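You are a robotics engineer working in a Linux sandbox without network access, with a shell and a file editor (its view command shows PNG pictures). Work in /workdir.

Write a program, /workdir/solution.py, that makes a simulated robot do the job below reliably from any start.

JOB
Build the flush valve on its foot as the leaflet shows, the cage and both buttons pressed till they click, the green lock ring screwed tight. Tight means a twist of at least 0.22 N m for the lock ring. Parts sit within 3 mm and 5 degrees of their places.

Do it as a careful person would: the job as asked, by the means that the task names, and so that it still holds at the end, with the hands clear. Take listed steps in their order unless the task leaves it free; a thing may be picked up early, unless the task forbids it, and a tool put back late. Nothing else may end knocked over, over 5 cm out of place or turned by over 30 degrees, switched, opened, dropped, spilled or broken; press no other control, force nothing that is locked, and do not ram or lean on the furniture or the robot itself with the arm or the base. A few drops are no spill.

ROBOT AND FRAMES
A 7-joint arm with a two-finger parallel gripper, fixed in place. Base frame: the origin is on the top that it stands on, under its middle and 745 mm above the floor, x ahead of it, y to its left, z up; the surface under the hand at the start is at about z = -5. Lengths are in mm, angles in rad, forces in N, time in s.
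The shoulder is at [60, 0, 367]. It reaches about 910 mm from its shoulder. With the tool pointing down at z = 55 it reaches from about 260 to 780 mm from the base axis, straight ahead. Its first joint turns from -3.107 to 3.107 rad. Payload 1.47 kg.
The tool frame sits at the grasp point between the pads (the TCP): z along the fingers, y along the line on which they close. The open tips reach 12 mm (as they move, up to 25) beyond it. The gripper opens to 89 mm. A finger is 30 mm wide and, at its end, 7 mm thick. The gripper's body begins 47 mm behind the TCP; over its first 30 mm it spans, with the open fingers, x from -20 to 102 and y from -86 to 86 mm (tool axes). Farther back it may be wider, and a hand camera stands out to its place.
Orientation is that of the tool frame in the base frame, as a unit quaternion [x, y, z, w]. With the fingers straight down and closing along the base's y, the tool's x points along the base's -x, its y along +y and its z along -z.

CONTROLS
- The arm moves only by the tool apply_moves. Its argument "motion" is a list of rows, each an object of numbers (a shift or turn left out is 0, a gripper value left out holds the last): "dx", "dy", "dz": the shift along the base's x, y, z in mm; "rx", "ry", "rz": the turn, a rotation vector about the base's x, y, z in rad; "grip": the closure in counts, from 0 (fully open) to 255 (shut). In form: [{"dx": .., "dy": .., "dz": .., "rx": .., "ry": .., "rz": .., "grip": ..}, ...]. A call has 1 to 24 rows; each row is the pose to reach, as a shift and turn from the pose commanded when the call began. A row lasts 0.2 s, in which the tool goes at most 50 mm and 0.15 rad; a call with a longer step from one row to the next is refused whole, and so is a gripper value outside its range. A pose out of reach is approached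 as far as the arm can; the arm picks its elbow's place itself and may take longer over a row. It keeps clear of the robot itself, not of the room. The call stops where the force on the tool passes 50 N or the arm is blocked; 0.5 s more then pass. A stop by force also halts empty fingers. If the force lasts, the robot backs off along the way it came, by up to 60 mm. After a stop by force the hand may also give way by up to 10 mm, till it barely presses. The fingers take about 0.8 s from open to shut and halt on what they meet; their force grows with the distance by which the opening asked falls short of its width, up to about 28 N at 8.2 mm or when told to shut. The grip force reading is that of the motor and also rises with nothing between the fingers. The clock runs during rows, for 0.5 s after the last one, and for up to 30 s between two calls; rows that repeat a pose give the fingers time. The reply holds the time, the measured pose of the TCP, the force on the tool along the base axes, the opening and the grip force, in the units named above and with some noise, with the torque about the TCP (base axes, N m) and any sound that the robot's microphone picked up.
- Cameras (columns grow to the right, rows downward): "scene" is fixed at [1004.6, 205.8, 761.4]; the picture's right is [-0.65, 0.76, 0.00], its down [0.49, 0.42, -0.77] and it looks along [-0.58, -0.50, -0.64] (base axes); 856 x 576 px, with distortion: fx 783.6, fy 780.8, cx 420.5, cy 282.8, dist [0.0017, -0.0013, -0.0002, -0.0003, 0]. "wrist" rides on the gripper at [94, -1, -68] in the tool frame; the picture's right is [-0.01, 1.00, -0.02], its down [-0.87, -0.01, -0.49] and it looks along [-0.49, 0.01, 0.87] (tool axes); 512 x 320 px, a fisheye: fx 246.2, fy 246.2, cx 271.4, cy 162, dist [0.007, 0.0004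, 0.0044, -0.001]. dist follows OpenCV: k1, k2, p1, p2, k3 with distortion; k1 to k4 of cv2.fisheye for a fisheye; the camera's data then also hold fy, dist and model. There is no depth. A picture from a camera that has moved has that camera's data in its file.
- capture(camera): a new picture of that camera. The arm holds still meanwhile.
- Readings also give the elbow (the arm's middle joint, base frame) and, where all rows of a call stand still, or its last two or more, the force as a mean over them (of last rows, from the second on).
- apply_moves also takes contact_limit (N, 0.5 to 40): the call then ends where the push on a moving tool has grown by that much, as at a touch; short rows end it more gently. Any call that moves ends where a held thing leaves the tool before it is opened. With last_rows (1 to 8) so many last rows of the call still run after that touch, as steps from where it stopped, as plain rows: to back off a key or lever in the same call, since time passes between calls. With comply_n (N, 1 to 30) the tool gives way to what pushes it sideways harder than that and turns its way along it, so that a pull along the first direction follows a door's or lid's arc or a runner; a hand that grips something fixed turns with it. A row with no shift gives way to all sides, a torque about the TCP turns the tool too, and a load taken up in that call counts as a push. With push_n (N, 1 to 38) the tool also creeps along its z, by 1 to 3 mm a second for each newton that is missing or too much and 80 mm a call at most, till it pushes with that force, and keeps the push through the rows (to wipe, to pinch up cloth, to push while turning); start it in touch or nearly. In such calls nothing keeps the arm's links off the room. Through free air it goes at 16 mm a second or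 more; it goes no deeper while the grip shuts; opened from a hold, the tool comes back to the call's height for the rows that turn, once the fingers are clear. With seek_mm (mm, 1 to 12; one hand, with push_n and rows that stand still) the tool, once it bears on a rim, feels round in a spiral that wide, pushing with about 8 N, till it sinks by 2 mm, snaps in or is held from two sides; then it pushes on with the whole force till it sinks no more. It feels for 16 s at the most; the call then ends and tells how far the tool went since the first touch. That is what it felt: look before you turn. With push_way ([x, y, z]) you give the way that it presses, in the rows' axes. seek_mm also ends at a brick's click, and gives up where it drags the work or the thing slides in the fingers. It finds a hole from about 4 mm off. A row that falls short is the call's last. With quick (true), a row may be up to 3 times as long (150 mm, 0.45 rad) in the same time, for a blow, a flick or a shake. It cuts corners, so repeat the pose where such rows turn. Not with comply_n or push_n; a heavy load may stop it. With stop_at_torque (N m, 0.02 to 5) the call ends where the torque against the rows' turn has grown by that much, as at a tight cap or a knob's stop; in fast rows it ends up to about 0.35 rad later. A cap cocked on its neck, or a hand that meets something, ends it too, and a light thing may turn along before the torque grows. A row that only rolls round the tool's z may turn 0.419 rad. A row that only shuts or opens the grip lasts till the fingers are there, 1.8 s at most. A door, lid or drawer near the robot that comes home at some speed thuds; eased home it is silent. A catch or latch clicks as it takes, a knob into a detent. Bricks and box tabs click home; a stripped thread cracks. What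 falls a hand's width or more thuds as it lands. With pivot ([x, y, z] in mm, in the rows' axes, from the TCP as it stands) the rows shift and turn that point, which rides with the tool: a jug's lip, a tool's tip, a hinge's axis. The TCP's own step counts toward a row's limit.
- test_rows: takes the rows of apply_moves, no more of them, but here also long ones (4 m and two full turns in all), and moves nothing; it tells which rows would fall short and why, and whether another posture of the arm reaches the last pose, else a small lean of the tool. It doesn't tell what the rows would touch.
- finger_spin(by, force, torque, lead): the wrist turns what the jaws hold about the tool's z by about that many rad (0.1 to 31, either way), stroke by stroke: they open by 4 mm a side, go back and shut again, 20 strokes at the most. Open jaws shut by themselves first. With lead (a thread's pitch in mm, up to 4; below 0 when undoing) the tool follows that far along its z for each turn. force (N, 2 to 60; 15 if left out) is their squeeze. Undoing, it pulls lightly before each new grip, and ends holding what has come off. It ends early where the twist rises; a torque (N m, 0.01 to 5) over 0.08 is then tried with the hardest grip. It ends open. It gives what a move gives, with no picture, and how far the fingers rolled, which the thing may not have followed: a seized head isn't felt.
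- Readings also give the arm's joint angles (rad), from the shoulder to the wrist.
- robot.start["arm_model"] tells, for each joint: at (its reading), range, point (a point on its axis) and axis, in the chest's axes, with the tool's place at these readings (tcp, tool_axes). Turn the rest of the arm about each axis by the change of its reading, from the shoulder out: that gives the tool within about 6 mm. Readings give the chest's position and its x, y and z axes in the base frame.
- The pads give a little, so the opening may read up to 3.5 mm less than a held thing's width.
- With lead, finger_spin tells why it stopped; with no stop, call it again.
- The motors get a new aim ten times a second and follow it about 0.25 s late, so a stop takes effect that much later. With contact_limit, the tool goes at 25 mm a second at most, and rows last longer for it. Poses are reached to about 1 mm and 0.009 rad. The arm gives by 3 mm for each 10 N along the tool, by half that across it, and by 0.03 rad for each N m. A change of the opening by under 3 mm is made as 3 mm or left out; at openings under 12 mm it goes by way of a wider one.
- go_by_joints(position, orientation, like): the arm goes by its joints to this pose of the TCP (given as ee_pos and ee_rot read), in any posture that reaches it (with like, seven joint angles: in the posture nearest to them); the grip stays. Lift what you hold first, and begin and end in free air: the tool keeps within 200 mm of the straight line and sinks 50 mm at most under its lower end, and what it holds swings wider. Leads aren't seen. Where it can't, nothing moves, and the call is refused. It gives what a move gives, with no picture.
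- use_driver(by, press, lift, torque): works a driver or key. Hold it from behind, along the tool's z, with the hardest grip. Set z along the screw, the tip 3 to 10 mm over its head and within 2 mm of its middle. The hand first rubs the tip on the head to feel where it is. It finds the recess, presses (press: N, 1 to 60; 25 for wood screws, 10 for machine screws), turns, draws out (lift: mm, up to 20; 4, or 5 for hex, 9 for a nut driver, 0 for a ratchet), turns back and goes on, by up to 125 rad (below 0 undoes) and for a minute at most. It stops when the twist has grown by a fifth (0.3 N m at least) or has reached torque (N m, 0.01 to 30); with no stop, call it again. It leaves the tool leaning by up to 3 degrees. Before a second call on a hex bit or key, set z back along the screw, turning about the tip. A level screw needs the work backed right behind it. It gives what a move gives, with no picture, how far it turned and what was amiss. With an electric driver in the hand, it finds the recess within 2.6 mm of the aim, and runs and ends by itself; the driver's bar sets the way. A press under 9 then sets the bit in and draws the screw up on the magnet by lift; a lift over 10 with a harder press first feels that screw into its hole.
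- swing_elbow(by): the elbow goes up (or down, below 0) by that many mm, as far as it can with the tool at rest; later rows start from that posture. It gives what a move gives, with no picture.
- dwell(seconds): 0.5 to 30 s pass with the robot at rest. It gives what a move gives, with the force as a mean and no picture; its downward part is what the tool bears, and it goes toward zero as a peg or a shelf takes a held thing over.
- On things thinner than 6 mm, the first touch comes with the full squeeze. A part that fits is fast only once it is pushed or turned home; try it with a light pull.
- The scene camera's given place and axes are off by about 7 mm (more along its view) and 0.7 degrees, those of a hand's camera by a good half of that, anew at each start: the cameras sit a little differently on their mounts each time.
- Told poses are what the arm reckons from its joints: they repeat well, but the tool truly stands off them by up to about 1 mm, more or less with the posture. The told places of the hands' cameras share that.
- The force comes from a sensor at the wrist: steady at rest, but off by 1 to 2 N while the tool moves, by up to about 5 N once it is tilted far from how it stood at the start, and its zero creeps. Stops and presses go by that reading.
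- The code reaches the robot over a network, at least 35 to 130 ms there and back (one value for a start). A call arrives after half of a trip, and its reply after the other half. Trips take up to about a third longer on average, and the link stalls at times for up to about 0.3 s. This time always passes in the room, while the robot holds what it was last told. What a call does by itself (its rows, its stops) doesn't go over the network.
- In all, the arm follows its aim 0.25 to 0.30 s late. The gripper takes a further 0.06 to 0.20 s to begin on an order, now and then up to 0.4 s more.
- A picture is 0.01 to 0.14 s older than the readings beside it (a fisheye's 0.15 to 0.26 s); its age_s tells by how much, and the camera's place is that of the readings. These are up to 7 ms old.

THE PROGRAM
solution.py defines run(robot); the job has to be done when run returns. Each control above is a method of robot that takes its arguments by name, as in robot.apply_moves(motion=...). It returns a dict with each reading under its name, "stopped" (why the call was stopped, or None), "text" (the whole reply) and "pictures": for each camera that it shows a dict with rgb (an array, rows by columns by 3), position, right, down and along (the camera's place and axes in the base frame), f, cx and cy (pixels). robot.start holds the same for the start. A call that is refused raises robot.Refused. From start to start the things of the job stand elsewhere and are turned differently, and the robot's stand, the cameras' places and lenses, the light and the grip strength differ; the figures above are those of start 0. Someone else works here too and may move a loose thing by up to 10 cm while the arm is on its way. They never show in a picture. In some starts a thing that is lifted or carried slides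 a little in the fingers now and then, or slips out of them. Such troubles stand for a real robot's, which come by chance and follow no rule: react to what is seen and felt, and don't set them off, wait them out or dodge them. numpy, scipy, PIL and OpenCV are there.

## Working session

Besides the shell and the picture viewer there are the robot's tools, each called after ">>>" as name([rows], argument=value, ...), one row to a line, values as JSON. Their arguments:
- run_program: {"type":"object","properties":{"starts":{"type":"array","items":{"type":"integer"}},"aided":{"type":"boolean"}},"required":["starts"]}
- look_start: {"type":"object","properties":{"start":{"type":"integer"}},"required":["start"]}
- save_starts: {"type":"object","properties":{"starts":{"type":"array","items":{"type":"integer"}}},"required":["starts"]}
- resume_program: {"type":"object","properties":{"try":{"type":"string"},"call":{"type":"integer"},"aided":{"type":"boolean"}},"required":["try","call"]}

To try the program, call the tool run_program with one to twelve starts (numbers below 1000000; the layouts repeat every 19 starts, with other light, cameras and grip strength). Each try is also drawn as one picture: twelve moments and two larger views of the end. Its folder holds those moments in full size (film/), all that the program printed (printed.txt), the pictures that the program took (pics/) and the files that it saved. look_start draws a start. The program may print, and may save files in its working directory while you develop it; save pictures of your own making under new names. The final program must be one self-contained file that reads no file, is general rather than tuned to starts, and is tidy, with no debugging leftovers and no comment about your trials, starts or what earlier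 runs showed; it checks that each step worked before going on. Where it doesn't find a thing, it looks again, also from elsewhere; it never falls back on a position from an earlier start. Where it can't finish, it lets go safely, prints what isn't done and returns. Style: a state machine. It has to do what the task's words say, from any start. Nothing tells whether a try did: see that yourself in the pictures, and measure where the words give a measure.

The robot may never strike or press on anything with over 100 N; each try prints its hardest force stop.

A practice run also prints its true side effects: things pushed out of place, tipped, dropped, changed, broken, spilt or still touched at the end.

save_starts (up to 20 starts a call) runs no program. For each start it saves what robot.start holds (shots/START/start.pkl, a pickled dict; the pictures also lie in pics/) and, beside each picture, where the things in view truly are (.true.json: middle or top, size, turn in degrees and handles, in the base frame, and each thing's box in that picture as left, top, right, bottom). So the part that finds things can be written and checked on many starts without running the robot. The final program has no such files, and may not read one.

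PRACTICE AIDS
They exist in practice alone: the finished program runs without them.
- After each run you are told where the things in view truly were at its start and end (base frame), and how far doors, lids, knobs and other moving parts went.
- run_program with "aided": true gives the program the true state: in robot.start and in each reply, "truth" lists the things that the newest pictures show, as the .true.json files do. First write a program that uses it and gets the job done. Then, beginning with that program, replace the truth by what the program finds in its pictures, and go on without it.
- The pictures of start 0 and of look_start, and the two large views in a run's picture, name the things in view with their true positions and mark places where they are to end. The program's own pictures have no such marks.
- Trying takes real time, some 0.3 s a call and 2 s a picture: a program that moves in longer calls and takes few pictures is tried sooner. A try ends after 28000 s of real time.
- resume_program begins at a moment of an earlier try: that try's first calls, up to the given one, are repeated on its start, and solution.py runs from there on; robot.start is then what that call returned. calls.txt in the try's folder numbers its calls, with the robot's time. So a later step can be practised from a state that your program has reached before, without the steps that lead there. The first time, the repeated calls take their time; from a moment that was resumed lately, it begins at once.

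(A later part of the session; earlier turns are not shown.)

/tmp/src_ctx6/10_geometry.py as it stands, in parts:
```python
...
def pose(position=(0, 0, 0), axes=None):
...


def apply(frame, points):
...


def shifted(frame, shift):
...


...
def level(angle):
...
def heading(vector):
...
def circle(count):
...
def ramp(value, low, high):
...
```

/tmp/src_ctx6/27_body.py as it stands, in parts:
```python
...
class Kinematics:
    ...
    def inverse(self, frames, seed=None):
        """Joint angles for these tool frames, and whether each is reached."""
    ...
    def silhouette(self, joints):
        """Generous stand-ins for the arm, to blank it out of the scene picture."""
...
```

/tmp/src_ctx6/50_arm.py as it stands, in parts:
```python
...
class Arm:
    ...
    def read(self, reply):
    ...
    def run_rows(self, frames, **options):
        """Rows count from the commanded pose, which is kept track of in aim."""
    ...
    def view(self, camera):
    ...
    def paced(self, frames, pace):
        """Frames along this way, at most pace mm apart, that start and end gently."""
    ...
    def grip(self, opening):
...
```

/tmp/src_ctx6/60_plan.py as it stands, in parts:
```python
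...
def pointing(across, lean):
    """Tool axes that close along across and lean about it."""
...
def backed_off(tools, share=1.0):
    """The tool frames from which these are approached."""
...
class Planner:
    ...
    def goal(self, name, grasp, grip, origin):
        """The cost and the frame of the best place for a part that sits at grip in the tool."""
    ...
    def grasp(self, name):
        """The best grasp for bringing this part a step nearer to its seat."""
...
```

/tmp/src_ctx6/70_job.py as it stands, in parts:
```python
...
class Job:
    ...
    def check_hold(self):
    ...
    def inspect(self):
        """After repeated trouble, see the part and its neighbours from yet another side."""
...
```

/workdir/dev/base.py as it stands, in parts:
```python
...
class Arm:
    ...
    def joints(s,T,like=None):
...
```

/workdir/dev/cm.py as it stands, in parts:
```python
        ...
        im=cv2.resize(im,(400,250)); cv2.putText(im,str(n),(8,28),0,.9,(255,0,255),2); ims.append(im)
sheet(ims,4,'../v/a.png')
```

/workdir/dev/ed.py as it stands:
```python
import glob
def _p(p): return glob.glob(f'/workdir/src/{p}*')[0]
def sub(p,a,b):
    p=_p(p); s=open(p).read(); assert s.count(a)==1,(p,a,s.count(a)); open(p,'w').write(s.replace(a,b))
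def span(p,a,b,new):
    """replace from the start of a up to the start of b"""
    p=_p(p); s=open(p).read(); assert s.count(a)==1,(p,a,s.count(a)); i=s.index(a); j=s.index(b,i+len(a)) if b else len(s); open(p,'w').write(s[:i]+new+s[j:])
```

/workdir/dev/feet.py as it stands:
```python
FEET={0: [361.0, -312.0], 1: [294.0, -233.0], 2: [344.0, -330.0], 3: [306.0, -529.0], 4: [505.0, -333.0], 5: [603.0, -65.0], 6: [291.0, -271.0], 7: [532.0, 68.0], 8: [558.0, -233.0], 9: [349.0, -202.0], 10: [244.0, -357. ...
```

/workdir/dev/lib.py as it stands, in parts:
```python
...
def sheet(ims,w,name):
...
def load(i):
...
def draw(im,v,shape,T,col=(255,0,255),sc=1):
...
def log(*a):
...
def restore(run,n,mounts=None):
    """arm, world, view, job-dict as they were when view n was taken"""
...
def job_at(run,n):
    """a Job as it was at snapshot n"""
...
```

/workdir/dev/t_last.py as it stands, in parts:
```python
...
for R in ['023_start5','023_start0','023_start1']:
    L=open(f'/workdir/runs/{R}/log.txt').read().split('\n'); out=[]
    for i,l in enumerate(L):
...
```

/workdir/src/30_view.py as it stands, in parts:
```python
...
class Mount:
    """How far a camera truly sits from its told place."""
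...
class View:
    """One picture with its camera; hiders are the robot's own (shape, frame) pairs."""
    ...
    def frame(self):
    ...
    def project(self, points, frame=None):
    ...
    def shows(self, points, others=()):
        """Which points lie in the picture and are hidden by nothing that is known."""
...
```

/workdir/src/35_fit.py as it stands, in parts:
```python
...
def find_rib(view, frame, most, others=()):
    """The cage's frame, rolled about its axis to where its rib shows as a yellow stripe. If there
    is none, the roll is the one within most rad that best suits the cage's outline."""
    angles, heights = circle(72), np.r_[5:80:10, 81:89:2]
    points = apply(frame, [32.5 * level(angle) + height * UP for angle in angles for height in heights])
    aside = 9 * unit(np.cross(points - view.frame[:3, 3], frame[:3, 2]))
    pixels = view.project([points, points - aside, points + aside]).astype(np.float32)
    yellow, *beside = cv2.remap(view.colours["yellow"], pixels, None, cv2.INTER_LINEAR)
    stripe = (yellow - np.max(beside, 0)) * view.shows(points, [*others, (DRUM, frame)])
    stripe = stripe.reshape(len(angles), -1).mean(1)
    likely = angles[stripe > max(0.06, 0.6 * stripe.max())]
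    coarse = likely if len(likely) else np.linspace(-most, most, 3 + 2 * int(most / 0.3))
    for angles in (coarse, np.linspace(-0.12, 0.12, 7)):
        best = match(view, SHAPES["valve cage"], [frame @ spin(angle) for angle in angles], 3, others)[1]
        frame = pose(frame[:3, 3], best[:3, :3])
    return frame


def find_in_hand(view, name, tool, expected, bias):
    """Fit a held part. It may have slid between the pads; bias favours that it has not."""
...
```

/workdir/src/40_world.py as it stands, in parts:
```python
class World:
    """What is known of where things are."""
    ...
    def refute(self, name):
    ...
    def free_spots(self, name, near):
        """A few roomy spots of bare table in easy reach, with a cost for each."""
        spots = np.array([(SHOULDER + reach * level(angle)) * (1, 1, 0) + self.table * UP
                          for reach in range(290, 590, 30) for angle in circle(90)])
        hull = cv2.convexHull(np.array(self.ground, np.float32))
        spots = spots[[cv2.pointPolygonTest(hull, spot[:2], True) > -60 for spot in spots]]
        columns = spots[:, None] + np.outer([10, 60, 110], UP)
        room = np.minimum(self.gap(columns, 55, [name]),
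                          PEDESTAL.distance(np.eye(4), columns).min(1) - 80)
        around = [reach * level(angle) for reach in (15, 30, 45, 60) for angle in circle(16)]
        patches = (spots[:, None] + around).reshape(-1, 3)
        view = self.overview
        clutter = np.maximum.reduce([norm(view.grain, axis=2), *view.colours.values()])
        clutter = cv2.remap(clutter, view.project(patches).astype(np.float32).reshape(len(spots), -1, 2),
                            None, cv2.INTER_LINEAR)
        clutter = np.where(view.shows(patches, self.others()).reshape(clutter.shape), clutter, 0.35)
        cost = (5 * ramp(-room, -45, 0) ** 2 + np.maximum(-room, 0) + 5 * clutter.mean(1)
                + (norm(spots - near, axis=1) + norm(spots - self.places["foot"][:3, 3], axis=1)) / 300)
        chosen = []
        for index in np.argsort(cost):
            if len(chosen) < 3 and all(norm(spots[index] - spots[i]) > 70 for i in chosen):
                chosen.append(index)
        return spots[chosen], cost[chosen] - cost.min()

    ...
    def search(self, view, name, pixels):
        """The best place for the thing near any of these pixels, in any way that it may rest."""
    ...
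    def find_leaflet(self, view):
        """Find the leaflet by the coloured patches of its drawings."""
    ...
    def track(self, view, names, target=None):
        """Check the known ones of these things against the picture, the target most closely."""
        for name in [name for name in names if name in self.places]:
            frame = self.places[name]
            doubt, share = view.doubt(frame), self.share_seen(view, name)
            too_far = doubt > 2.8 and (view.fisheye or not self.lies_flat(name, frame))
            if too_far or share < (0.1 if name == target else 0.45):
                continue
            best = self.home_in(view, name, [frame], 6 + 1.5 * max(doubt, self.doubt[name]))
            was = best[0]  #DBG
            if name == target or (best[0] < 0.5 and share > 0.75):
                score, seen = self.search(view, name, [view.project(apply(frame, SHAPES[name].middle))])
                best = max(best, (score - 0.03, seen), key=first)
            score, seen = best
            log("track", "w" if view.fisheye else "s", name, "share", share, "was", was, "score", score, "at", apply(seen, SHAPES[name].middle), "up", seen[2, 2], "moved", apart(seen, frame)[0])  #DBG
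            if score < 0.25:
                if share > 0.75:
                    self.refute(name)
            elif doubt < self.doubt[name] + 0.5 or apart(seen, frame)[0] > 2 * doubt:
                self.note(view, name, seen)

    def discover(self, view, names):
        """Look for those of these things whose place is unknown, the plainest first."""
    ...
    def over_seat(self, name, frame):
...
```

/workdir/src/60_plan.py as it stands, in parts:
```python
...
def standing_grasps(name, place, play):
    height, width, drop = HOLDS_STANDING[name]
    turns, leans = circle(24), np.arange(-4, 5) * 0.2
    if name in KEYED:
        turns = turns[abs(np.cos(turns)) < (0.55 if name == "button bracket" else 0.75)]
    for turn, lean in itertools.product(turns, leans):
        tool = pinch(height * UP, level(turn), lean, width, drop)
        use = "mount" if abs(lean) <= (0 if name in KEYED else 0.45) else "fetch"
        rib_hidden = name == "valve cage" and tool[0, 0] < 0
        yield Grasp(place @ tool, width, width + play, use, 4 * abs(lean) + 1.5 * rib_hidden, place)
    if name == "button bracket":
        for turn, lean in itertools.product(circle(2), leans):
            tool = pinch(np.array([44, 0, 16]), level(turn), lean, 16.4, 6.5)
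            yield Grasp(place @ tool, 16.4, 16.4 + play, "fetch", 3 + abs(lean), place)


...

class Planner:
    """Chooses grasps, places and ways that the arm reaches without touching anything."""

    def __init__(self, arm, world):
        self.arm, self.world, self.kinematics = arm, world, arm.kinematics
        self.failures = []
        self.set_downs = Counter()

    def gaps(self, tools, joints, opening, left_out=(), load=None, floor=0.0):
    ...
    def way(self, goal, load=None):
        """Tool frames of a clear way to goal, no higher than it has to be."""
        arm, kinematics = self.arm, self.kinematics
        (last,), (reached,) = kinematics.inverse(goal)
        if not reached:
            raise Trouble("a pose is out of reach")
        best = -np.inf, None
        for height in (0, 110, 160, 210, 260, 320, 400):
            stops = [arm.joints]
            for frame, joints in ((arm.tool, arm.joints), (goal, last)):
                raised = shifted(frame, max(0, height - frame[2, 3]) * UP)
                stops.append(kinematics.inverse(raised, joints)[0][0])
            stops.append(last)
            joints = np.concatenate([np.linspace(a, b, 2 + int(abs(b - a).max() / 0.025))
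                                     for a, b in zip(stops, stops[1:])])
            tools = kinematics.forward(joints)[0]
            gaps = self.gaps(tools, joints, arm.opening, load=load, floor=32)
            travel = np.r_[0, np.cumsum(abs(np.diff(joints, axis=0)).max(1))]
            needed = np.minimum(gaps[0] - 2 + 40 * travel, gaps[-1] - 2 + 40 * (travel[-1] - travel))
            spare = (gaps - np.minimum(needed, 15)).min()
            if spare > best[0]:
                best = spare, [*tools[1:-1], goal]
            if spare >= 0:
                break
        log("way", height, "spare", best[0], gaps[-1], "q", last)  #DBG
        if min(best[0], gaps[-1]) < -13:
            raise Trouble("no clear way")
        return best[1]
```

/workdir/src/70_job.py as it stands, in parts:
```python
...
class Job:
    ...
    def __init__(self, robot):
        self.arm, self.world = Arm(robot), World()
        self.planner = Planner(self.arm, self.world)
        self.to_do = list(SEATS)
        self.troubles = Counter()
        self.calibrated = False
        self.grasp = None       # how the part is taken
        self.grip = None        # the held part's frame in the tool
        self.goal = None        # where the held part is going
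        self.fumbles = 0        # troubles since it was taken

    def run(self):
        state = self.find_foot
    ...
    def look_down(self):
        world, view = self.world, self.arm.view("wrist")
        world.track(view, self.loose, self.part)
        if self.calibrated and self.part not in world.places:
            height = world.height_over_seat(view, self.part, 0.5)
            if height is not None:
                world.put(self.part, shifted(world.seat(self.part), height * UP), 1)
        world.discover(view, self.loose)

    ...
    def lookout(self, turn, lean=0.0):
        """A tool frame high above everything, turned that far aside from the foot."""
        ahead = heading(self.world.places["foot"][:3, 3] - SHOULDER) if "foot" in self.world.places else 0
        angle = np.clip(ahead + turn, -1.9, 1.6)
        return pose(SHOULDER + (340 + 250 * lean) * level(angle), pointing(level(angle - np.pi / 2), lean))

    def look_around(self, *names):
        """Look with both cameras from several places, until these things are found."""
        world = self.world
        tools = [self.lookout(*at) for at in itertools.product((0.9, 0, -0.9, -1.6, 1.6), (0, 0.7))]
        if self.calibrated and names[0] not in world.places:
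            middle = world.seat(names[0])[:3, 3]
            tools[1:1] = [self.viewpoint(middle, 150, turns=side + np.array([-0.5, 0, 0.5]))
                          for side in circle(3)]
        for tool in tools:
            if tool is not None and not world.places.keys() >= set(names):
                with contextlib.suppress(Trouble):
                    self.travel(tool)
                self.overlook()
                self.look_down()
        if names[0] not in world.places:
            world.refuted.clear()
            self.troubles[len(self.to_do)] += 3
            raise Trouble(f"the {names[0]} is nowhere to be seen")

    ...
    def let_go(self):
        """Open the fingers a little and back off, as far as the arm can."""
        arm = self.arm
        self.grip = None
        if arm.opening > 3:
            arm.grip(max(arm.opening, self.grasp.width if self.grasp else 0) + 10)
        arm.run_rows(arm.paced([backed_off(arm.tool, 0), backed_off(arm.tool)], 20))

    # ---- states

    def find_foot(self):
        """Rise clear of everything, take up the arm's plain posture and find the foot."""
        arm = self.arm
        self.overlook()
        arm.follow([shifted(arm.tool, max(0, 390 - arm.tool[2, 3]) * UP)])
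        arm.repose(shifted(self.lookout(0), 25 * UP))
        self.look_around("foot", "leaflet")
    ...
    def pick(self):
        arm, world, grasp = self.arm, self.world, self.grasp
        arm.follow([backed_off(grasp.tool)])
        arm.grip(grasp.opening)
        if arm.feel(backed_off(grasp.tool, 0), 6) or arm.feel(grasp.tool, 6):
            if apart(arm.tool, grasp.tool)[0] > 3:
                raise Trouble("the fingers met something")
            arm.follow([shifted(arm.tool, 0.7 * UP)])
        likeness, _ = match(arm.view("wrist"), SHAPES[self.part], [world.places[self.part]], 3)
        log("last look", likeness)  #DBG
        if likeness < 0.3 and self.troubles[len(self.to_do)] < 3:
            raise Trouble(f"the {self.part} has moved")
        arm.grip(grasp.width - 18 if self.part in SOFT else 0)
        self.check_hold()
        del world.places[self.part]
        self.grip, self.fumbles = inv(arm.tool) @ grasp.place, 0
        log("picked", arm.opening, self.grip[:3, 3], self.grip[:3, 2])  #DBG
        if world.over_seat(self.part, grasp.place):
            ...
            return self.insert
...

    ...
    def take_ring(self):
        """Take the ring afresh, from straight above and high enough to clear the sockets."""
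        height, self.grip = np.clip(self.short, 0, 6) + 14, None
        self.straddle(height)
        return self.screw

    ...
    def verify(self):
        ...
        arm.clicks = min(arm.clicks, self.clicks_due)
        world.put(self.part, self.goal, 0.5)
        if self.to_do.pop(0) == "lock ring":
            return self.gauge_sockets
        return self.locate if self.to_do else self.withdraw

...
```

```bash
cd /workdir && cat > dev/e.py <<'E'
from ed import *
sub('35','''    stripe = (yellow - np.max(beside, 0)) * view.shows(points, [*others, (DRUM, frame)])
    stripe = stripe.reshape(len(angles), -1).mean(1)
    likely = angles[stripe > max(0.06, 0.6 * stripe.max())]
''','''    shown = view.shows(points, [*others, (DRUM, frame)]).reshape(len(angles), -1)
    stripe = ((yellow - np.max(beside, 0)).reshape(shown.shape) * shown).mean(1)
    likely = angles[stripe > max(0.06, 0.6 * stripe.max())]
    most = most if shown[0].mean() > 0.2 else min(most, 0.7)
''')
sub('60','1.5 * rib_hidden','5 * rib_hidden')
E
./py e.py; sed -n 322,360p runs/049_start44/log.txt | cut -c1-200; cat src/27_body.py; cat > dev/q.py <<'E'
from lib import *
j=job_at('049_start44',102); P=j.planner; og=P.gaps
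def g(tools,joints,*a,**k):
    r=og(tools,joints,*a,**k)
    if 'floor' in k: i=r.argmin(); print(len(r),i,r[0].round(),r[i].round(),tools[i][:3,3],joints[i])
    return r
P.gaps=g; j.arm.follow=lambda *a:1/0
print(j.arm.joints,j.world.places['leaflet'][:3,3],j.world.places['leaflet'][:3,0])
try: j.inspect()
except Exception as e: print(e)
E
./py q.py
```

```text
way 400 spare -63.12 53.08 q [ 1.6  -0.47 -0.    2.37 -0.    1.24  0.  ]
   view 94 scene
track s float share 1.00 was 0.95 score 0.95 at [259.3  179.89   5.1 ] up 1.00 moved 0.92
track s lock ring share 1.00 was 0.90 score 0.90 at [495.1   82.19   3.  ] up 1.00 moved 0.67
track s button bracket share 1.00 was 0.91 score 0.91 at [220.4   25.54   1.1 ] up 1.00 moved 0.70
track s half flush button share 1.00 was 0.91 score 0.91 at [437.22 207.94  -2.39] up 0.08 moved 1.09
track s button stand share 1.00 was 0.84 score 0.84 at [693.38 183.57   4.25] up 1.00 moved 1.78
   view 95 wrist
on seat overflow tube 0.00 0.00 [0. 0. 0.] 0.00
way 400 spare -66.01 53.16 q [ 1.6  -0.23 -0.    2.49  0.    0.18 -0.  ]
   view 96 scene
track s float share 1.00 was 0.95 score 0.95 at [259.29 179.88   5.1 ] up 1.00 moved 0.93
track s lock ring share 1.00 was 0.91 score 0.91 at [495.1   82.18   3.  ] up 1.00 moved 0.68
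track s button bracket share 1.00 was 0.91 score 0.91 at [220.4   25.54   1.1 ] up 1.00 moved 0.71
track s half flush button share 1.00 was 0.91 score 0.91 at [437.26 207.9   -2.39] up 0.08 moved 1.00
track s button stand share 1.00 was 0.83 score 0.83 at [693.38 183.57   4.25] up 1.00 moved 1.78
   view 97 wrist
on seat overflow tube 0.00 0.00 [0. 0. 0.] 0.00
TROUBLE locate ['overflow tube'] the overflow tube is nowhere to be seen 
== recover ['overflow tube'] call 97 cpu 167
   # 98 dwell {'seconds': 1.5} 302.80 [103.4, -513.5, 367.2] F [0.1, 0.4, 0.7] o 55.90 mean force: [0.18, 0.04, 0.53]
   # 99 apply {'n': 1, 'grip': 67} 303.80 [103.3, -513.5, 367.1] F [0.1, -0.1, 0.6] o 65.90 mean force: [0.15, 0.01, 0.53]
   # 100 apply {'n': 6} 305.70 [100.5, -477.7, 424.2] F [0.6, -0.1, 0.3] o 65.90 
   view 101 wrist
on seat overflow tube 0.00 0.00 [0. 0. 0.] 0.00
== locate ['overflow tube'] call 101 cpu 169
   view 102 scene
track s float share 1.00 was 0.95 score 0.95 at [259.3  179.88   5.1 ] up 1.00 moved 0.92
track s lock ring share 1.00 was 0.91 score 0.91 at [495.1   82.18   3.  ] up 1.00 moved 0.68
track s button bracket share 1.00 was 0.91 score 0.91 at [220.4   25.54   1.1 ] up 1.00 moved 0.71
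track s half flush button share 1.00 was 0.91 score 0.91 at [437.25 207.93  -2.39] up 0.08 moved 1.06
track s button stand share 1.00 was 0.83 score 0.83 at [693.38 183.57   4.25] up 1.00 moved 1.78
found s overflow tube 0.84 [540.29 142.41  43.35] 1.00
== inspect ['overflow tube'] call 102 cpu 170
way 400 spare -21.39 60.00 q [0.2  0.18 0.03 2.4  0.81 0.36 1.67]
TROUBLE inspect ['overflow tube'] no clear way 
== recover ['overflow tube'] call 102 cpu 170
   # 103 dwell {'seconds': 1.5} 311.60 [100.5, -477.9, 424.1] F [0.2, -0.2, 0.4] o 65.90 mean force: [0.3, -0.19, 0.31]
   # 104 apply {'n': 1, 'grip': 38} 312.80 [100.5, -477.9, 424.1] F [0.3, -0.4, 0.2] o 75.90 mean force: [0.28, -0.17, 0.3]
# --------------------------------------------------------- the robot's body

WIDE = 88.9
EYE = np.array([94.0, 0.0, -68.0])
SHOULDER = np.array([60.0, 0.0, 367.0])


def tip_length(opening):
    """How far the finger tips stand beyond the TCP."""
    return float(np.interp(opening, [0, 19, 33, 47, 61, 75, WIDE],
                           [24.8, 25.6, 25.0, 23.5, 21.1, 17.6, 12.4]))


def hand_shape(opening):
    half, tip = opening / 2, tip_length(opening)
    fingers = [Block("black", x, y, z, spin(side)) for side in (0, np.pi) for x, y, z in (
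        ((-16, 16), (half, half + 7), (tip - 42, tip)),
        ((-10, 10), (half + 7, half + 15), (tip - 50, tip - 7)),
        ((-15, 15), (half / 2 + 4, half + 24), (-50, tip - 42)))]
    return Shape(*fingers)


@functools.lru_cache(None)
def hand_balls(opening):
    """Balls (x, y, z, radius in the tool frame) that stand for the fingers and for the rest."""
    half, tip = opening / 2, tip_length(opening)
    finger = [(x, half + 3.5, tip - z, 3.5) for x in (-12.5, -4, 4, 12.5) for z in (3.5, 13, 25, 38)]
    finger += [(x, half + 8, tip - z, 7) for x in (-3, 3) for z in (14, 28, 42)]
    finger += [(0, half + 16, tip - 56, 14), (0, half + 30, tip - 75, 18)]
    finger += [(0, y, -68, 21) for y in (10, 32)]
    rest = [(0, 22, -92, 38), (0, 14, -125, 44), (42, 10, -98, 28), (0, 0, -165, 46),
            (0, 0, -205, 48), (0, 0, -250, 55)]
    finger, rest = (np.r_[balls, np.multiply(balls, (1, -1, 1, 1))] for balls in (finger, rest))
    return finger, np.r_[rest * (-1, 1, 1, 1), [(94, 0, -82, 31), (62, 0, -108, 22)]]


def rod(start, end, radius):
    frame = pose(start, turn_onto(UP, unit(end - start + 1e-3)))
    return Shape(Round("white", radius, -0.8 * radius, norm(end - start) + 0.8 * radius)), frame


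class Kinematics:
    def __init__(self, start):
        model = start["arm_model"]
        chest = np.array(start["chest position"], float)
        self.rest = np.array(model["at"])
        self.low, self.high = np.array(model["range"]).T
        self.points, self.axes = chest + model["point"], unit(model["axis"])
        self.tool = pose(chest + model["tcp"], np.array(model["tool_axes"]).T)
        self.skew = [np.cross(np.eye(3), axis) for axis in self.axes]

    def forward(self, joints):
        """Tool frames, joint points and joint axes for rows of joint angles."""
        joints = np.atleast_2d(joints)
        frames = np.tile(np.eye(4), (len(joints), 1, 1))
        turn, shift, points, axes = frames[:, :3, :3], frames[:, :3, 3], [], []
        for j, skew in enumerate(self.skew):
            points.append(turn @ self.points[j] + shift)
            axes.append(turn @ self.axes[j])
            angle = (joints[:, j] - self.rest[j])[:, None, None]
            turn = turn @ (np.eye(3) + np.sin(angle) * skew + (1 - np.cos(angle)) * (skew @ skew))
            shift = points[-1] - turn @ self.points[j]
        frames[:, :3, :3], frames[:, :3, 3] = turn, shift
        return frames @ self.tool, np.stack(points, 1), np.stack(axes, 1)

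    def inverse(self, frames, seed=None):
        """Joint angles for these tool frames, and whether each is reached."""
        frames = np.reshape(frames, (-1, 4, 4))
        joints = np.zeros((len(frames), 7)) + ([0, 0.2, 0, 1.9, 0, 1.1, 0] if seed is None else seed)
        if seed is None:
            joints[:, 0] = heading((frames[:, :3, 3] - 200 * frames[:, :3, 2] - SHOULDER).T)
            local = self.forward(joints)[0][:, :3, :2].transpose(0, 2, 1) @ frames[:, :3, :2]
            joints[:, 6] = np.arctan2(local[:, 1, 0] - local[:, 0, 1], local[:, 0, 0] + local[:, 1, 1])
        ease = np.array([1, 1, 0.3, 1, 1, 1, 1])
        busy = np.ones(len(frames), bool)
        for _ in range(40):
            tools, points, axes = self.forward(joints[busy])
            miss = np.c_[(frames[busy, :3, 3] - tools[:, :3, 3]) / 300,
                         rotvec(frames[busy, :3, :3] @ tools[:, :3, :3].transpose(0, 2, 1))]
            slopes = np.dstack([np.cross(axes, tools[:, None, :3, 3] - points) / 300, axes])
            slopes *= ease[:, None]
            damped = slopes.transpose(0, 2, 1) @ slopes + 1e-3 * np.eye(6)
            step = ease * (slopes @ np.linalg.solve(damped, miss[..., None]))[..., 0]
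            joints[busy] += step / np.maximum(1, abs(step).max(1, keepdims=True) / 0.4)
            joints[:, 6] = wrap(joints[:, 6])
            joints[:, :6] = joints[:, :6].clip(self.low[:6], self.high[:6])
            busy[busy] = norm(miss, axis=1) > 5e-4
            if not busy.any():
                break
        return joints, ~busy

    @staticmethod
    def strain(joints):
        """How awkward each posture is: near a joint's end, folded up or stretched out."""
        return (8 * ramp(abs(joints[:, 6]), 2.3, 2.95) ** 3 + 99 * (abs(joints[:, 6]) > 2.92)
                + 3 * ramp(-joints[:, 3], -0.85, -0.45) ** 2 + 8 * ramp(joints[:, 3], 2.8, 3.15) ** 2
                + 3 * ramp(abs(joints[:, 4]), 0.9, 2.6) ** 2 + 3 * ramp(joints[:, 5], 2.0, 2.9) ** 2)

    def balls(self, joints):
        """Balls around the wrist, the forearm and the elbow, and those around the upper arm."""
        _, points, axes = self.forward(joints)
        fore = [points[:, 4] - back * axes[:, 4] for back in range(0, 360, 50)] + [points[:, 3]]
        upper = [points[:, 1] + up * axes[:, 2] for up in range(0, 300, 50)]
        return np.stack(fore, 1), np.stack(upper, 1)

    def silhouette(self, joints):
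        """Generous stand-ins for the arm, to blank it out of the scene picture."""
        (tool,), (p,), (a,) = self.forward(joints)
        hand = Shape(Block("white", (-62, 42), (-60, 60), (-160, -40)),
                     Block("black", (-24, 24), (-95, 95), (-90, 32)),
                     Block("black", (30, 120), (-22, 22), (-130, -55)))
        return [rod(p[1], p[2], 85), rod(p[1] - 45 * a[1], p[1] + 60 * a[1], 75),
                rod(p[3] - 60 * a[3], p[3] + 60 * a[3], 70), rod(p[4] - 300 * a[4], p[4], 70),
                rod(p[5], p[6] - 105 * a[6], 65), rod(p[6] - 105 * a[6], p[6], 52), (hand, tool)]


[-0.55 -0.67 -0.84  2.42 -0.93  0.63  0.66] [444.33 -91.4   -8.9 ] [-0.56  0.83  0.  ]
43 15 21.0 -51.0 [ 364.84 -382.36  389.74] [-0.26 -0.35 -0.55  2.35 -0.61  0.65  0.46]
43 15 21.0 -51.0 [ 364.84 -382.36  389.74] [-0.26 -0.35 -0.55  2.35 -0.61  0.65  0.46]
43 15 21.0 -51.0 [ 364.84 -382.36  389.74] [-0.26 -0.35 -0.55  2.35 -0.61  0.65  0.46]
46 15 21.0 -48.0 [ 358.46 -382.98  398.64] [-0.26 -0.38 -0.55  2.34 -0.61  0.68  0.46]
52 15 21.0 -46.0 [ 350.02 -385.27  411.71] [-0.26 -0.4  -0.55  2.32 -0.61  0.73  0.46]
59 16 21.0 -45.0 [ 357.71 -376.93  427.01] [-0.24 -0.41 -0.53  2.28 -0.59  0.8   0.44]
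68 16 21.0 -46.0 [ 345.65 -386.87  454.53] [-0.24 -0.42 -0.53  2.21 -0.59  0.88  0.44]
way 400 spare -59.54 60.00 q [ 0.29  0.25 -0.    2.21 -0.    0.68  0.07]
no clear way
```

```bash
cd /workdir && cat > dev/q.py <<'E'
from lib import *
import lib; lib.log=lambda *a:0
ims=[]
for R in sorted(glob.glob('/workdir/runs/04[69]*')):
    R=R.split('/')[-1]; L=open(f'/workdir/runs/{R}/log.txt').read()
    n=int(re.search(r"== approach \['valve seal'\] call (\d+)",L)[1]); j=job_at(R,n); w=j.world; v=w.overview; F=w.places['leaflet']
    X,Y=np.mgrid[-250:750:3,-700:700:3]; P=apply(F,np.dstack([X,Y,0*X]).reshape(-1,3)).reshape(*X.shape,3)
    im=cv2.remap(v.rgb[:,:,::-1].astype(np.uint8),v.project(P).astype(np.float32),None,cv2.INTER_LINEAR)
    px=lambda p:tuple(((apply(inv(F),np.r_[p[:2],0])[:2]+[250,700])/3)[::-1].astype(int).tolist())
    cv2.circle(im,px(SHOULDER),6,(255,255,0),-1)
    for m in re.finditer(r"\[([-\d.]+), ([-\d.]+), [-\d.]+\] F .*\ndown",L): cv2.circle(im,px(np.array([float(m[1]),float(m[2])])),4,(255,0,255),-1)
    cv2.putText(im,R[9:],(8,28),0,.9,(0,255,255),2); ims.append(im[:,40:440])
sheet(ims,4,'../v/a.png')
E
./py q.py
```

```text
(no output)
```

View /workdir/v/a.png

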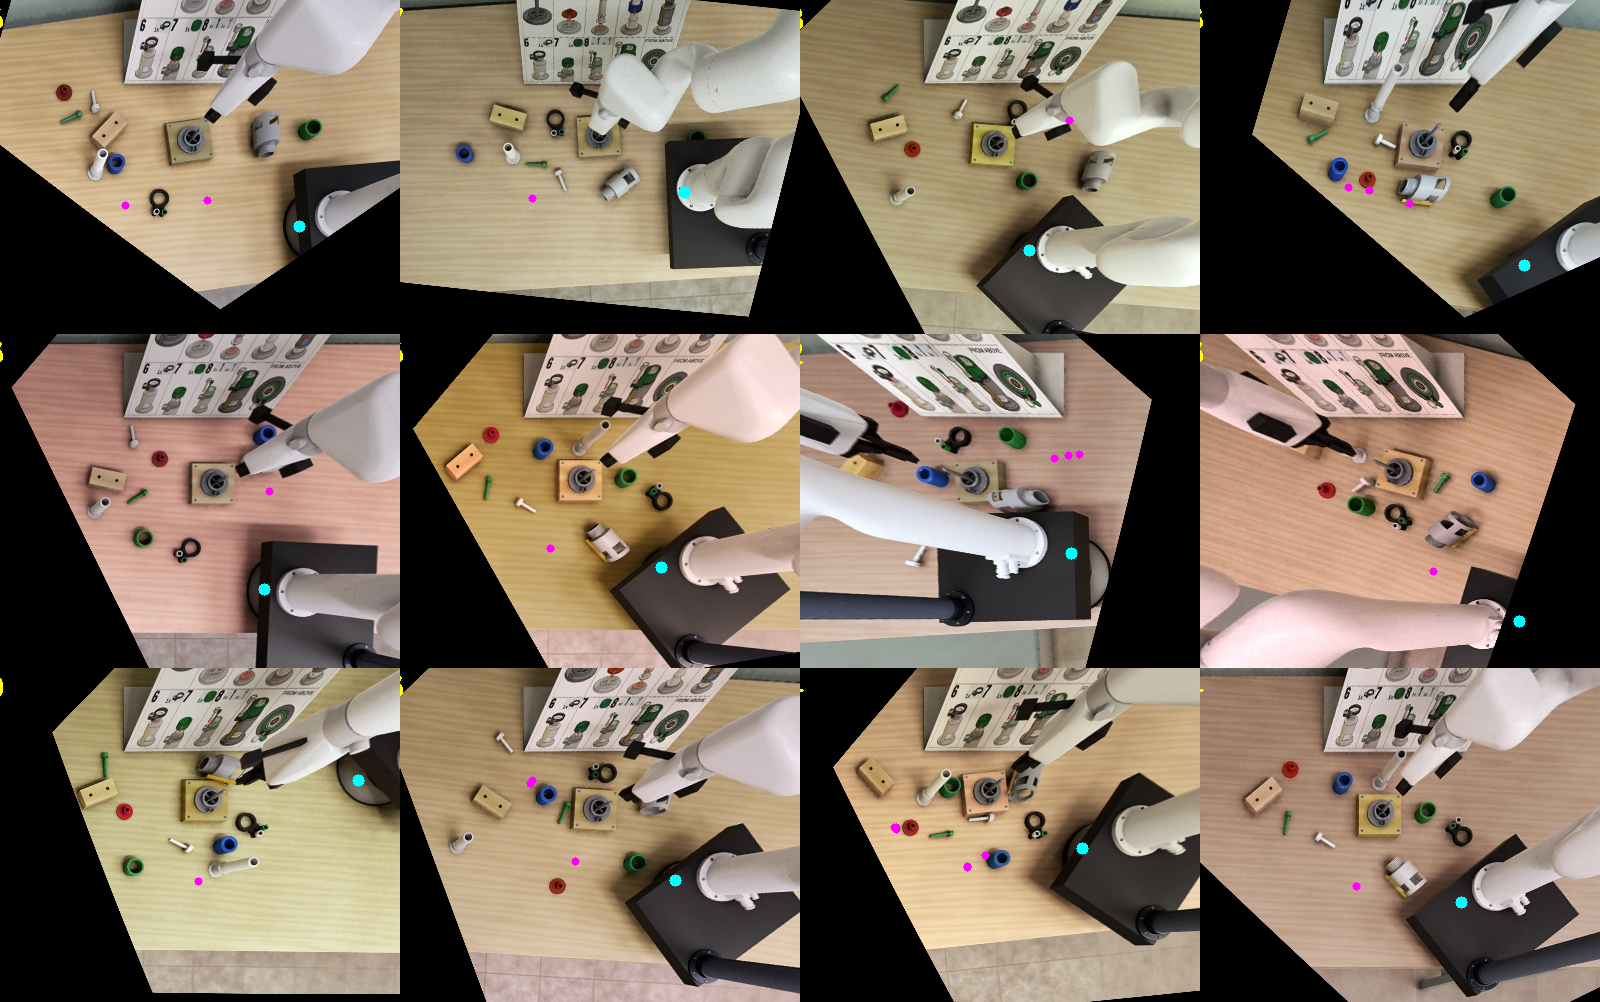

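```bash
cd /workdir && cat > dev/e.py <<'E'
from ed import *
# spots away from the table's open edge
sub('40','''        cost = (5 * ramp(-room, -45, 0) ** 2 + np.maximum(-room, 0) + 5 * clutter.mean(1)
                + (norm(spots - near, axis=1) + norm(spots - self.places["foot"][:3, 3], axis=1)) / 300)
''','''        cost = (5 * ramp(-room, -45, 0) ** 2 + np.maximum(-room, 0) + 5 * clutter.mean(1)
                + (norm(spots - near, axis=1) + norm(spots - self.places["foot"][:3, 3], axis=1)) / 300)
        if "leaflet" in self.places:    # it stands at the wall, facing the table's open edge
            cost += 2.5 * ramp(apply(inv(self.places["leaflet"]), spots)[:, 0], 220, 450)
''')
sub('40','''                if share > 0.75:
                    self.refute(name)''','''                if share > 0.5 + score:
                    self.refute(name)''')
# a last route with the arm drawn in
sub('60','''class Planner:''','''def aloft(angle, lean=0.0):
    """A tool frame high above everything, in that direction from the shoulder."""
    return pose(SHOULDER + (340 + 250 * lean) * level(angle), pointing(level(angle - np.pi / 2), lean))


class Planner:''')
span('60','''        best = -np.inf, None
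        for height in (0, 110''','''            joints = np.concatenate([np.linspace''','''        ends, best = (arm.tool, goal), (-np.inf, None)
        routes = [[shifted(end, max(0, height - end[2, 3]) * UP) for end in ends]
                  for height in (0, 110, 160, 210, 260, 320, 400)]
        routes.append([aloft(heading(end[:3, 3] - SHOULDER)) for end in ends])
        for route in routes:
            stops = [arm.joints, *kinematics.inverse(route, [arm.joints, last])[0], last]
''')
sub('60','log("way", height, ','log("way", route[0][2, 3], ')
sub('70','''        angle = np.clip(ahead + turn, -1.9, 1.6)
        return pose(SHOULDER + (340 + 250 * lean) * level(angle), pointing(level(angle - np.pi / 2), lean))
''','''        return aloft(np.clip(ahead + turn, -1.9, 1.6), lean)
''')
# a part is only sought on its seat if it was let go there
sub('70','''        self.fumbles = 0        # troubles since it was taken
''','''        self.fumbles = 0        # troubles since it was taken
        self.at_seat = False    # whether it was over its seat when it was last in the fingers
''')
sub('70','if self.calibrated and self.part not in world.places:','if self.at_seat and self.part not in world.places:')
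span('70','''        arm = self.arm
        self.grip = None
        if arm.opening > 3:''','''    # ---- states''','''        arm = self.arm
        if self.grip is not None:
            self.at_seat, self.grip = self.world.over_seat(self.part, arm.tool @ self.grip), None
        if arm.opening > 3:
            arm.grip(max(arm.opening, self.grasp.width if self.grasp else 0) + 10)
        if arm.tool[2, 3] < 330:
            arm.run_rows(arm.paced([backed_off(arm.tool, 0), backed_off(arm.tool)], 20))

''')
sub('70','''        self.check_hold()
        del world.places[self.part]
''','''        del world.places[self.part]
        self.check_hold()
''')
sub('70','''        height, self.grip = np.clip(self.short, 0, 6) + 14, None
''','''        height = np.clip(self.short, 0, 6) + 14
        self.at_seat, self.grip = True, None
''')
sub('70','''        world.put(self.part, self.goal, 0.5)
''','''        world.put(self.part, self.goal, 0.5)
        self.at_seat = False
''')
E
./py e.py; cat > dev/q.py <<'E'
from lib import *
j=job_at('049_start44',102); j.arm.follow=lambda *a:1/0
try: j.inspect()
except Exception as e: print(e)
import lib; lib.log=lambda *a:0
for R in sorted(glob.glob('/workdir/runs/04[69]*')):
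    R=R.split('/')[-1]; L=open(f'/workdir/runs/{R}/log.txt').read()
    n=int(re.search(r"== pick \['valve cage'\] call (\d+)",L)[1]); j=job_at(R,n); w=j.world; g=j.planner.grasp('valve cage'); c,T=j.planner.goal('valve cage',g,inv(g.tool)@g.place,g.tool)
    print(R,g.use,'%.1f %.1f'%(g.cost,c),apply(inv(w.places['leaflet']),T[:3,3]).round(),'foot',apply(inv(w.places['leaflet']),w.places['foot'][:3,3]).round(), 'room %.0f'%w.gap(apply(T,SHAPES['valve cage'].points)[None],0,['valve cage'])[0])
E
./py q.py; ./py t_hand.py 049_start44 049_start22 049_start43 049_start54
```

```text
way 367.00 spare 6.45 60.00 q [ 0.29  0.25 -0.    2.21 -0.    0.68  0.07]
division by zero
046_start15 stand 2.9 2.9 [207. 135.  -0.] foot [180. -21.   0.] room 59
046_start17 stand 2.1 1.7 [ 346. -193.    0.] foot [162.  13.   0.] room 60
046_start18 stand 3.5 2.7 [225. 203.  -0.] foot [188. -11.   0.] room 60
046_start26 stand 2.1 1.8 [316. -81.   0.] foot [201.  68.   0.] room 60
046_start33 stand 1.4 1.6 [226. 219.   0.] foot [202.  47.   0.] room 60
046_start35 stand 2.5 1.6 [ 116. -202.    0.] foot [195. -51.   0.] room 60
049_start22 stand 2.2 2.7 [128. 171.   0.] foot [201. -24.  -0.] room 54
049_start23 stand 1.9 1.6 [223. 257.   0.] foot [174.  43.   0.] room 60
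049_start30 stand 8.1 2.4 [323.  87.   0.] foot [155.  23.   0.] room 60
049_start43 stand 1.9 2.9 [ 116. -174.    0.] foot [179.  -8.   0.] room 60
049_start44 stand 5.6 2.7 [283. -24.   0.] foot [132. -38.   0.] room 60
049_start54 stand 2.5 1.6 [ 118. -208.    0.] foot [198. -52.   0.] room 60
start44 35seM:0.89/0.85!P2,9 140tuM:0.62/0.67 158flM:0.93/0.93 186caS:0.40/0.83Sy87 188caS:0.37/0.80Sy107 190caS:0.42/0.79Sy154 194caS:0.88/0.82y57 228caM:0.73/0.72y120 242caM:0.70/0.67!E3y119 244caM:0.78/0.66y107 259caF:0.78/0.76y103 261caF:0.79/0.62y92 288caM:0.59/0.66!E4 290caM:0.77/0.69!E4y15!P3,3 292caM:0.76/0.68!E5 307caM:0.67/0.69!E6y-2 321caF:0.60/0.61!E6 358caM:0.78/0.78y151 360caM:0.77/0.81y160 362caM:0.79/0.80y170 366caM:0.78/0.69y-177 368caM:0.83/0.77y172 372caF:0.76/0.73y2 392caM:0.72/0.67y94
start22 35seM:0.74/0.80!P1,4 59tuM:0.67/0.74 77flM:0.88/0.85 99caS:0.45/0.80S!E5y154 134caF:0.69/0.64!E4y-2 153caS:0.60/0.75!E4y7 174caM:0.83/0.81 197brM:0.71/0.82 215riM:0.88/0.89 245haM:0.91/0.90!P8,7 273fuM:0.85/0.86!P3,4
start43 48seM:0.79/0.77 70tuM:0.58/0.66 88flM:0.84/0.84 109caS:0.65/0.78!E6y179 134caM:0.78/0.77 159brM:0.68/0.82 177riM:0.52/0.87S!E3 204haF:0.20/0.59S!E8 206haF:0.77/0.77!E9 226haM:0.87/0.90!P8,7 254fuF:0.82/0.80 274fuM:0.85/0.84
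start54 35seM:0.80/0.80 56tuM:0.58/0.64!P15,12 75flM:0.76/0.80 113caS:0.50/0.65
```

```bash
cd /workdir && cat dev/t_scene.py; time ./py t_scene.py 'range(60,120)' 2>&1 | tail -70 | cut -c1-200
```

```text
from lib import *
from feet import FEET
import lib; lib.log=lambda *a:0
def one(i):
    s,tr=load(i); m=Mount(); v=View(s['pictures']['scene'],m,Kinematics(s).silhouette(s['joint angles'])+[(PEDESTAL,np.eye(4))])
    for j in range(i%19,60,19):
        for n,t in load(j)[1].items(): tr.setdefault(n,t)
    tr['foot']={'centre':FEET[i%19]}
    w=World(); t0=time.time(); w.find_leaflet(v); sc={}
    orig=w.search
    def srch(v,n,p):
        r=orig(v,n,p); sc[n]=r[0]; return r
    w.search=srch; w.discover(v,list(LOOKS))
    err={n:apply(f,SHAPES[n].middle)[:2]-tr[n]['centre'][:2] for n,f in w.places.items() if n in tr}
    med=np.median(list(err.values()),0); o=''
    for n in ['leaflet',*LOOKS]:
        e=norm(err[n]-med) if n in err else -1
        o+=f" {int(100*sc.get(n,0)):2d}"+(('MISS' if n not in tr or v.shows(np.array([[*tr[n]['centre'][:2],20.]]))[0] else 'hid ') if n not in w.places else f'!{e:3.0f}' if e>(35 if n=='foot' else 15) else '    ')
    return f'{i:2d}{o} {time.time()-t0:.0f}s'
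if __name__=='__main__':
    from multiprocessing import Pool
    cv2.setNumThreads(1)
    print('   leaf   foot   seal   float  ring   cage   tube   brack  half   full   stand')
    for r in Pool(2).imap(one,eval(sys.argv[1])):
        print(r) if re.search("!|MISS|hid| [1-5]. ",r[2:]) else 0
   leaf   foot   seal   float  ring   cage   tube   brack  half   full   stand
60  0     11hid  83      0hid  67     16hid  87      8MISS 45     89     86     12s
61  0     84     97     55     97     84     93     92     88     90     83     15s
67  0!501 71!320 91     94     95     84     91     82     80! 23 25hid  71!506 10s
73  0!174 93!195 96     94     96     80     89     84     84     84     90     14s
74  0     86     94     96     39hid  90     90     89     85     86     82     14s
77  0     69     96     98     99! 15 77     95     86! 27 82     93     63     16s
79  0     79!784 94     95     95     86     83     89     84     89     83     13s
80  0     52     98      0hid  98     67     96     93     92     86     76     13s
81  0     89     97     96     96     89     15hid  90     72     78     61!271 14s
83  0     57     95     93     94     76     83     86     90     74     61     15s
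84  0     91     91     97     98     37MISS 88     87     92     71     88     15s
85  0! 17 78     95     95     97     44MISS 87     85     87     89     78     18s
86  0     95     97     95     97     92     96     63      0hid  90     62     12s
92  0!492 72!484 93     97     96     83     90     84     91     88     85     13s
93  0     96     97     95     25hid  85     94     92     85     89     83     12s
95  0     68     95     93     94     88     94      0hid  82     89     54     11s
100  0     83     94     96     97     94     94     93     69     89     44MISS 14s
103  0     90     90     96     98     88     84     86     92     52     88     19s
111  0     79!195 96     96     96     82     82     88     89     84     85     15s
113  0     76     82     95     95     86     76     88     81     83     48     14s
117  0     71     84     95     95     85     82     88     87     91      0MISS 10s
119  0     90     90     93     95     91     63     92     80     89      0hid  16s
real	6m47.223s
user	13m25.313s
sys	0m0.455s
```

```bash
cd /workdir && cat > dev/sc.py <<'E'
from lib import *
import lib; lib.log=lambda *a:0
def one(i):
    s,tr=load(i); m=Mount(); v=View(s['pictures']['scene'],m,Kinematics(s).silhouette(s['joint angles'])+[(PEDESTAL,np.eye(4))])
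    w=World(); w.find_leaflet(v); w.discover(v,list(LOOKS)); im=v.rgb[:,:,::-1].astype(np.uint8).copy()
    for k,f in w.places.items(): draw(im,v,SHAPES[k],f)
    im=cv2.resize(im,(600,404),interpolation=cv2.INTER_AREA); cv2.putText(im,str(i),(8,28),0,.9,(0,255,255),2); return im
if __name__=='__main__':
    from multiprocessing import Pool
    sheet(Pool(2).map(one,[int(x) for x in sys.argv[1:]]),3,'../v/a.png')
E
./py sc.py 60 67 73 79 81 92 111 84 85
```

```text
(no output)
```

View /workdir/v/a.png

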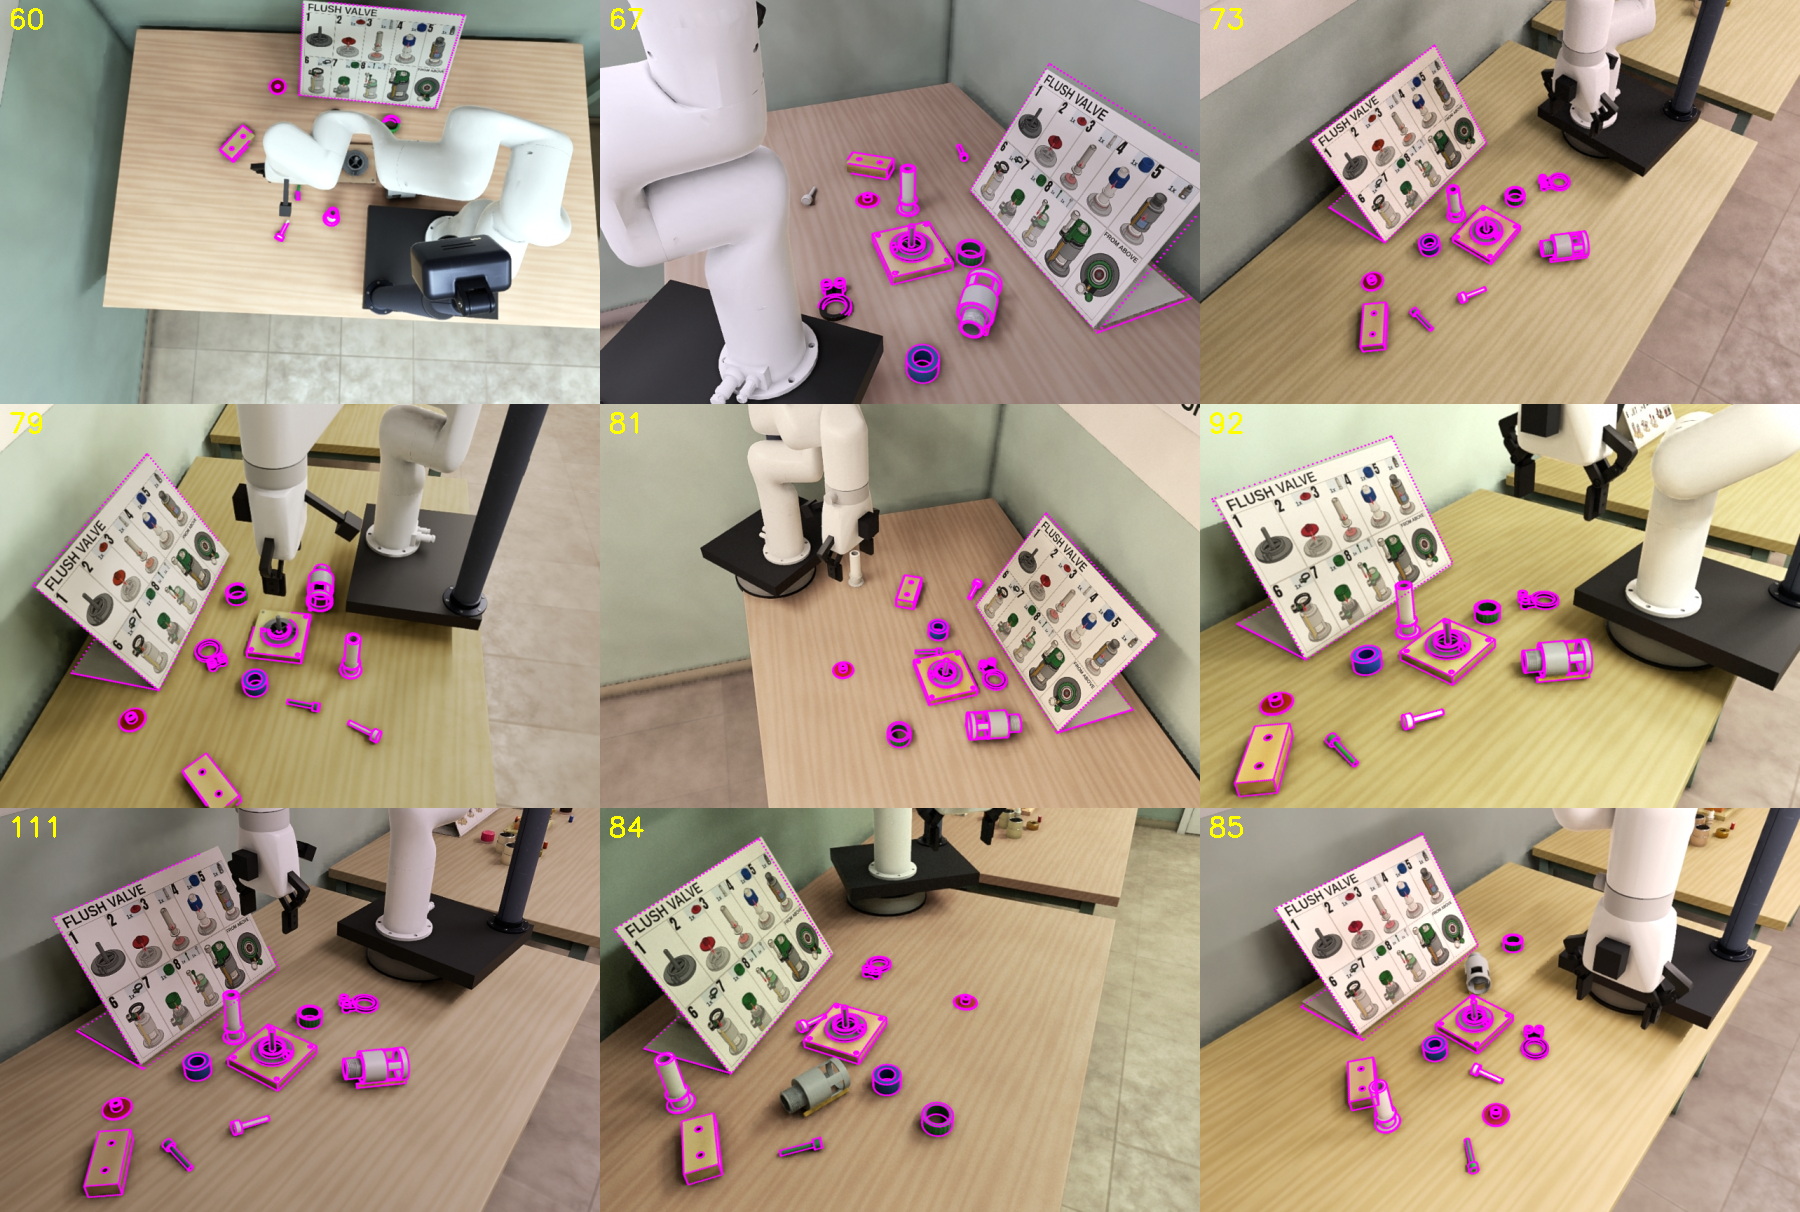

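```bash
cd /workdir && cat > dev/e.py <<'E'
from ed import *
sub('70','itertools.product((0.9, 0, -0.9, -1.6, 1.6), (0, 0.7))','itertools.product((0.9, 0, -0.9), (0, 0.7))')
E
./py e.py; cat > dev/ih.py <<'E'
"""ih.py RUN:n ... in-hand fit overlays"""
from lib import *
ims=[]
for x in sys.argv[1:]:
    R,n=x.split(':'); a,w,v,d=restore(R,n); name=d['job']['to_do'][0]; g=d['job']['grip']
    f=find_in_hand(v,name,a.tool,a.tool@g,.25); t=d['truth'].get(name); print(x,t and (t['centre']-apply(f.frame,SHAPES[name].middle),t['tilt']),np.degrees(np.arccos(f.frame[2,2].clip(-1,1))))
    for T in (a.tool@g,f.frame):
        im=cv2.resize(v.rgb[:,:,::-1].astype(np.uint8),None,fx=1.5,fy=1.5,interpolation=cv2.INTER_CUBIC); draw(im,v,SHAPES[name],T,sc=1.5); im=im[80:,200:600].copy(); cv2.putText(im,x[-6:],(8,28),0,.9,(0,0,255),2); ims.append(im)
sheet(ims,4,'../v/a.png')
E
./py ih.py 049_start43:177 049_start43:109 049_start22:99 049_start44:290
```

```text
in hand 0.52 [ 0.72  0.21 -0.  ] slid 0.87 [2.75 0.33] SLID
049_start43:177 (array([-2.63, -0.58, -1.81]), 0) 0.33009022707541463
in hand 0.65 [ -1.1   -0.39 178.67] slid 0.78 [1.03 0.31] 
049_start43:109 (array([-5.  , -2.35, -1.06]), 0) 0.0505522831866417
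in hand 0.45 [ -0.61  -0.12 153.81] slid 0.80 [1.13 0.3 ] SLID
049_start22:99 (array([-4.11, -2.49, -0.82]), 0) 0.054129679598950355
in hand 0.77 [-0.26 -0.08 14.82] slid 0.69 [2.48 1.65] 
049_start44:290 (array([4.31, 0.28, 0.69]), 0) 0.194518818244593
```

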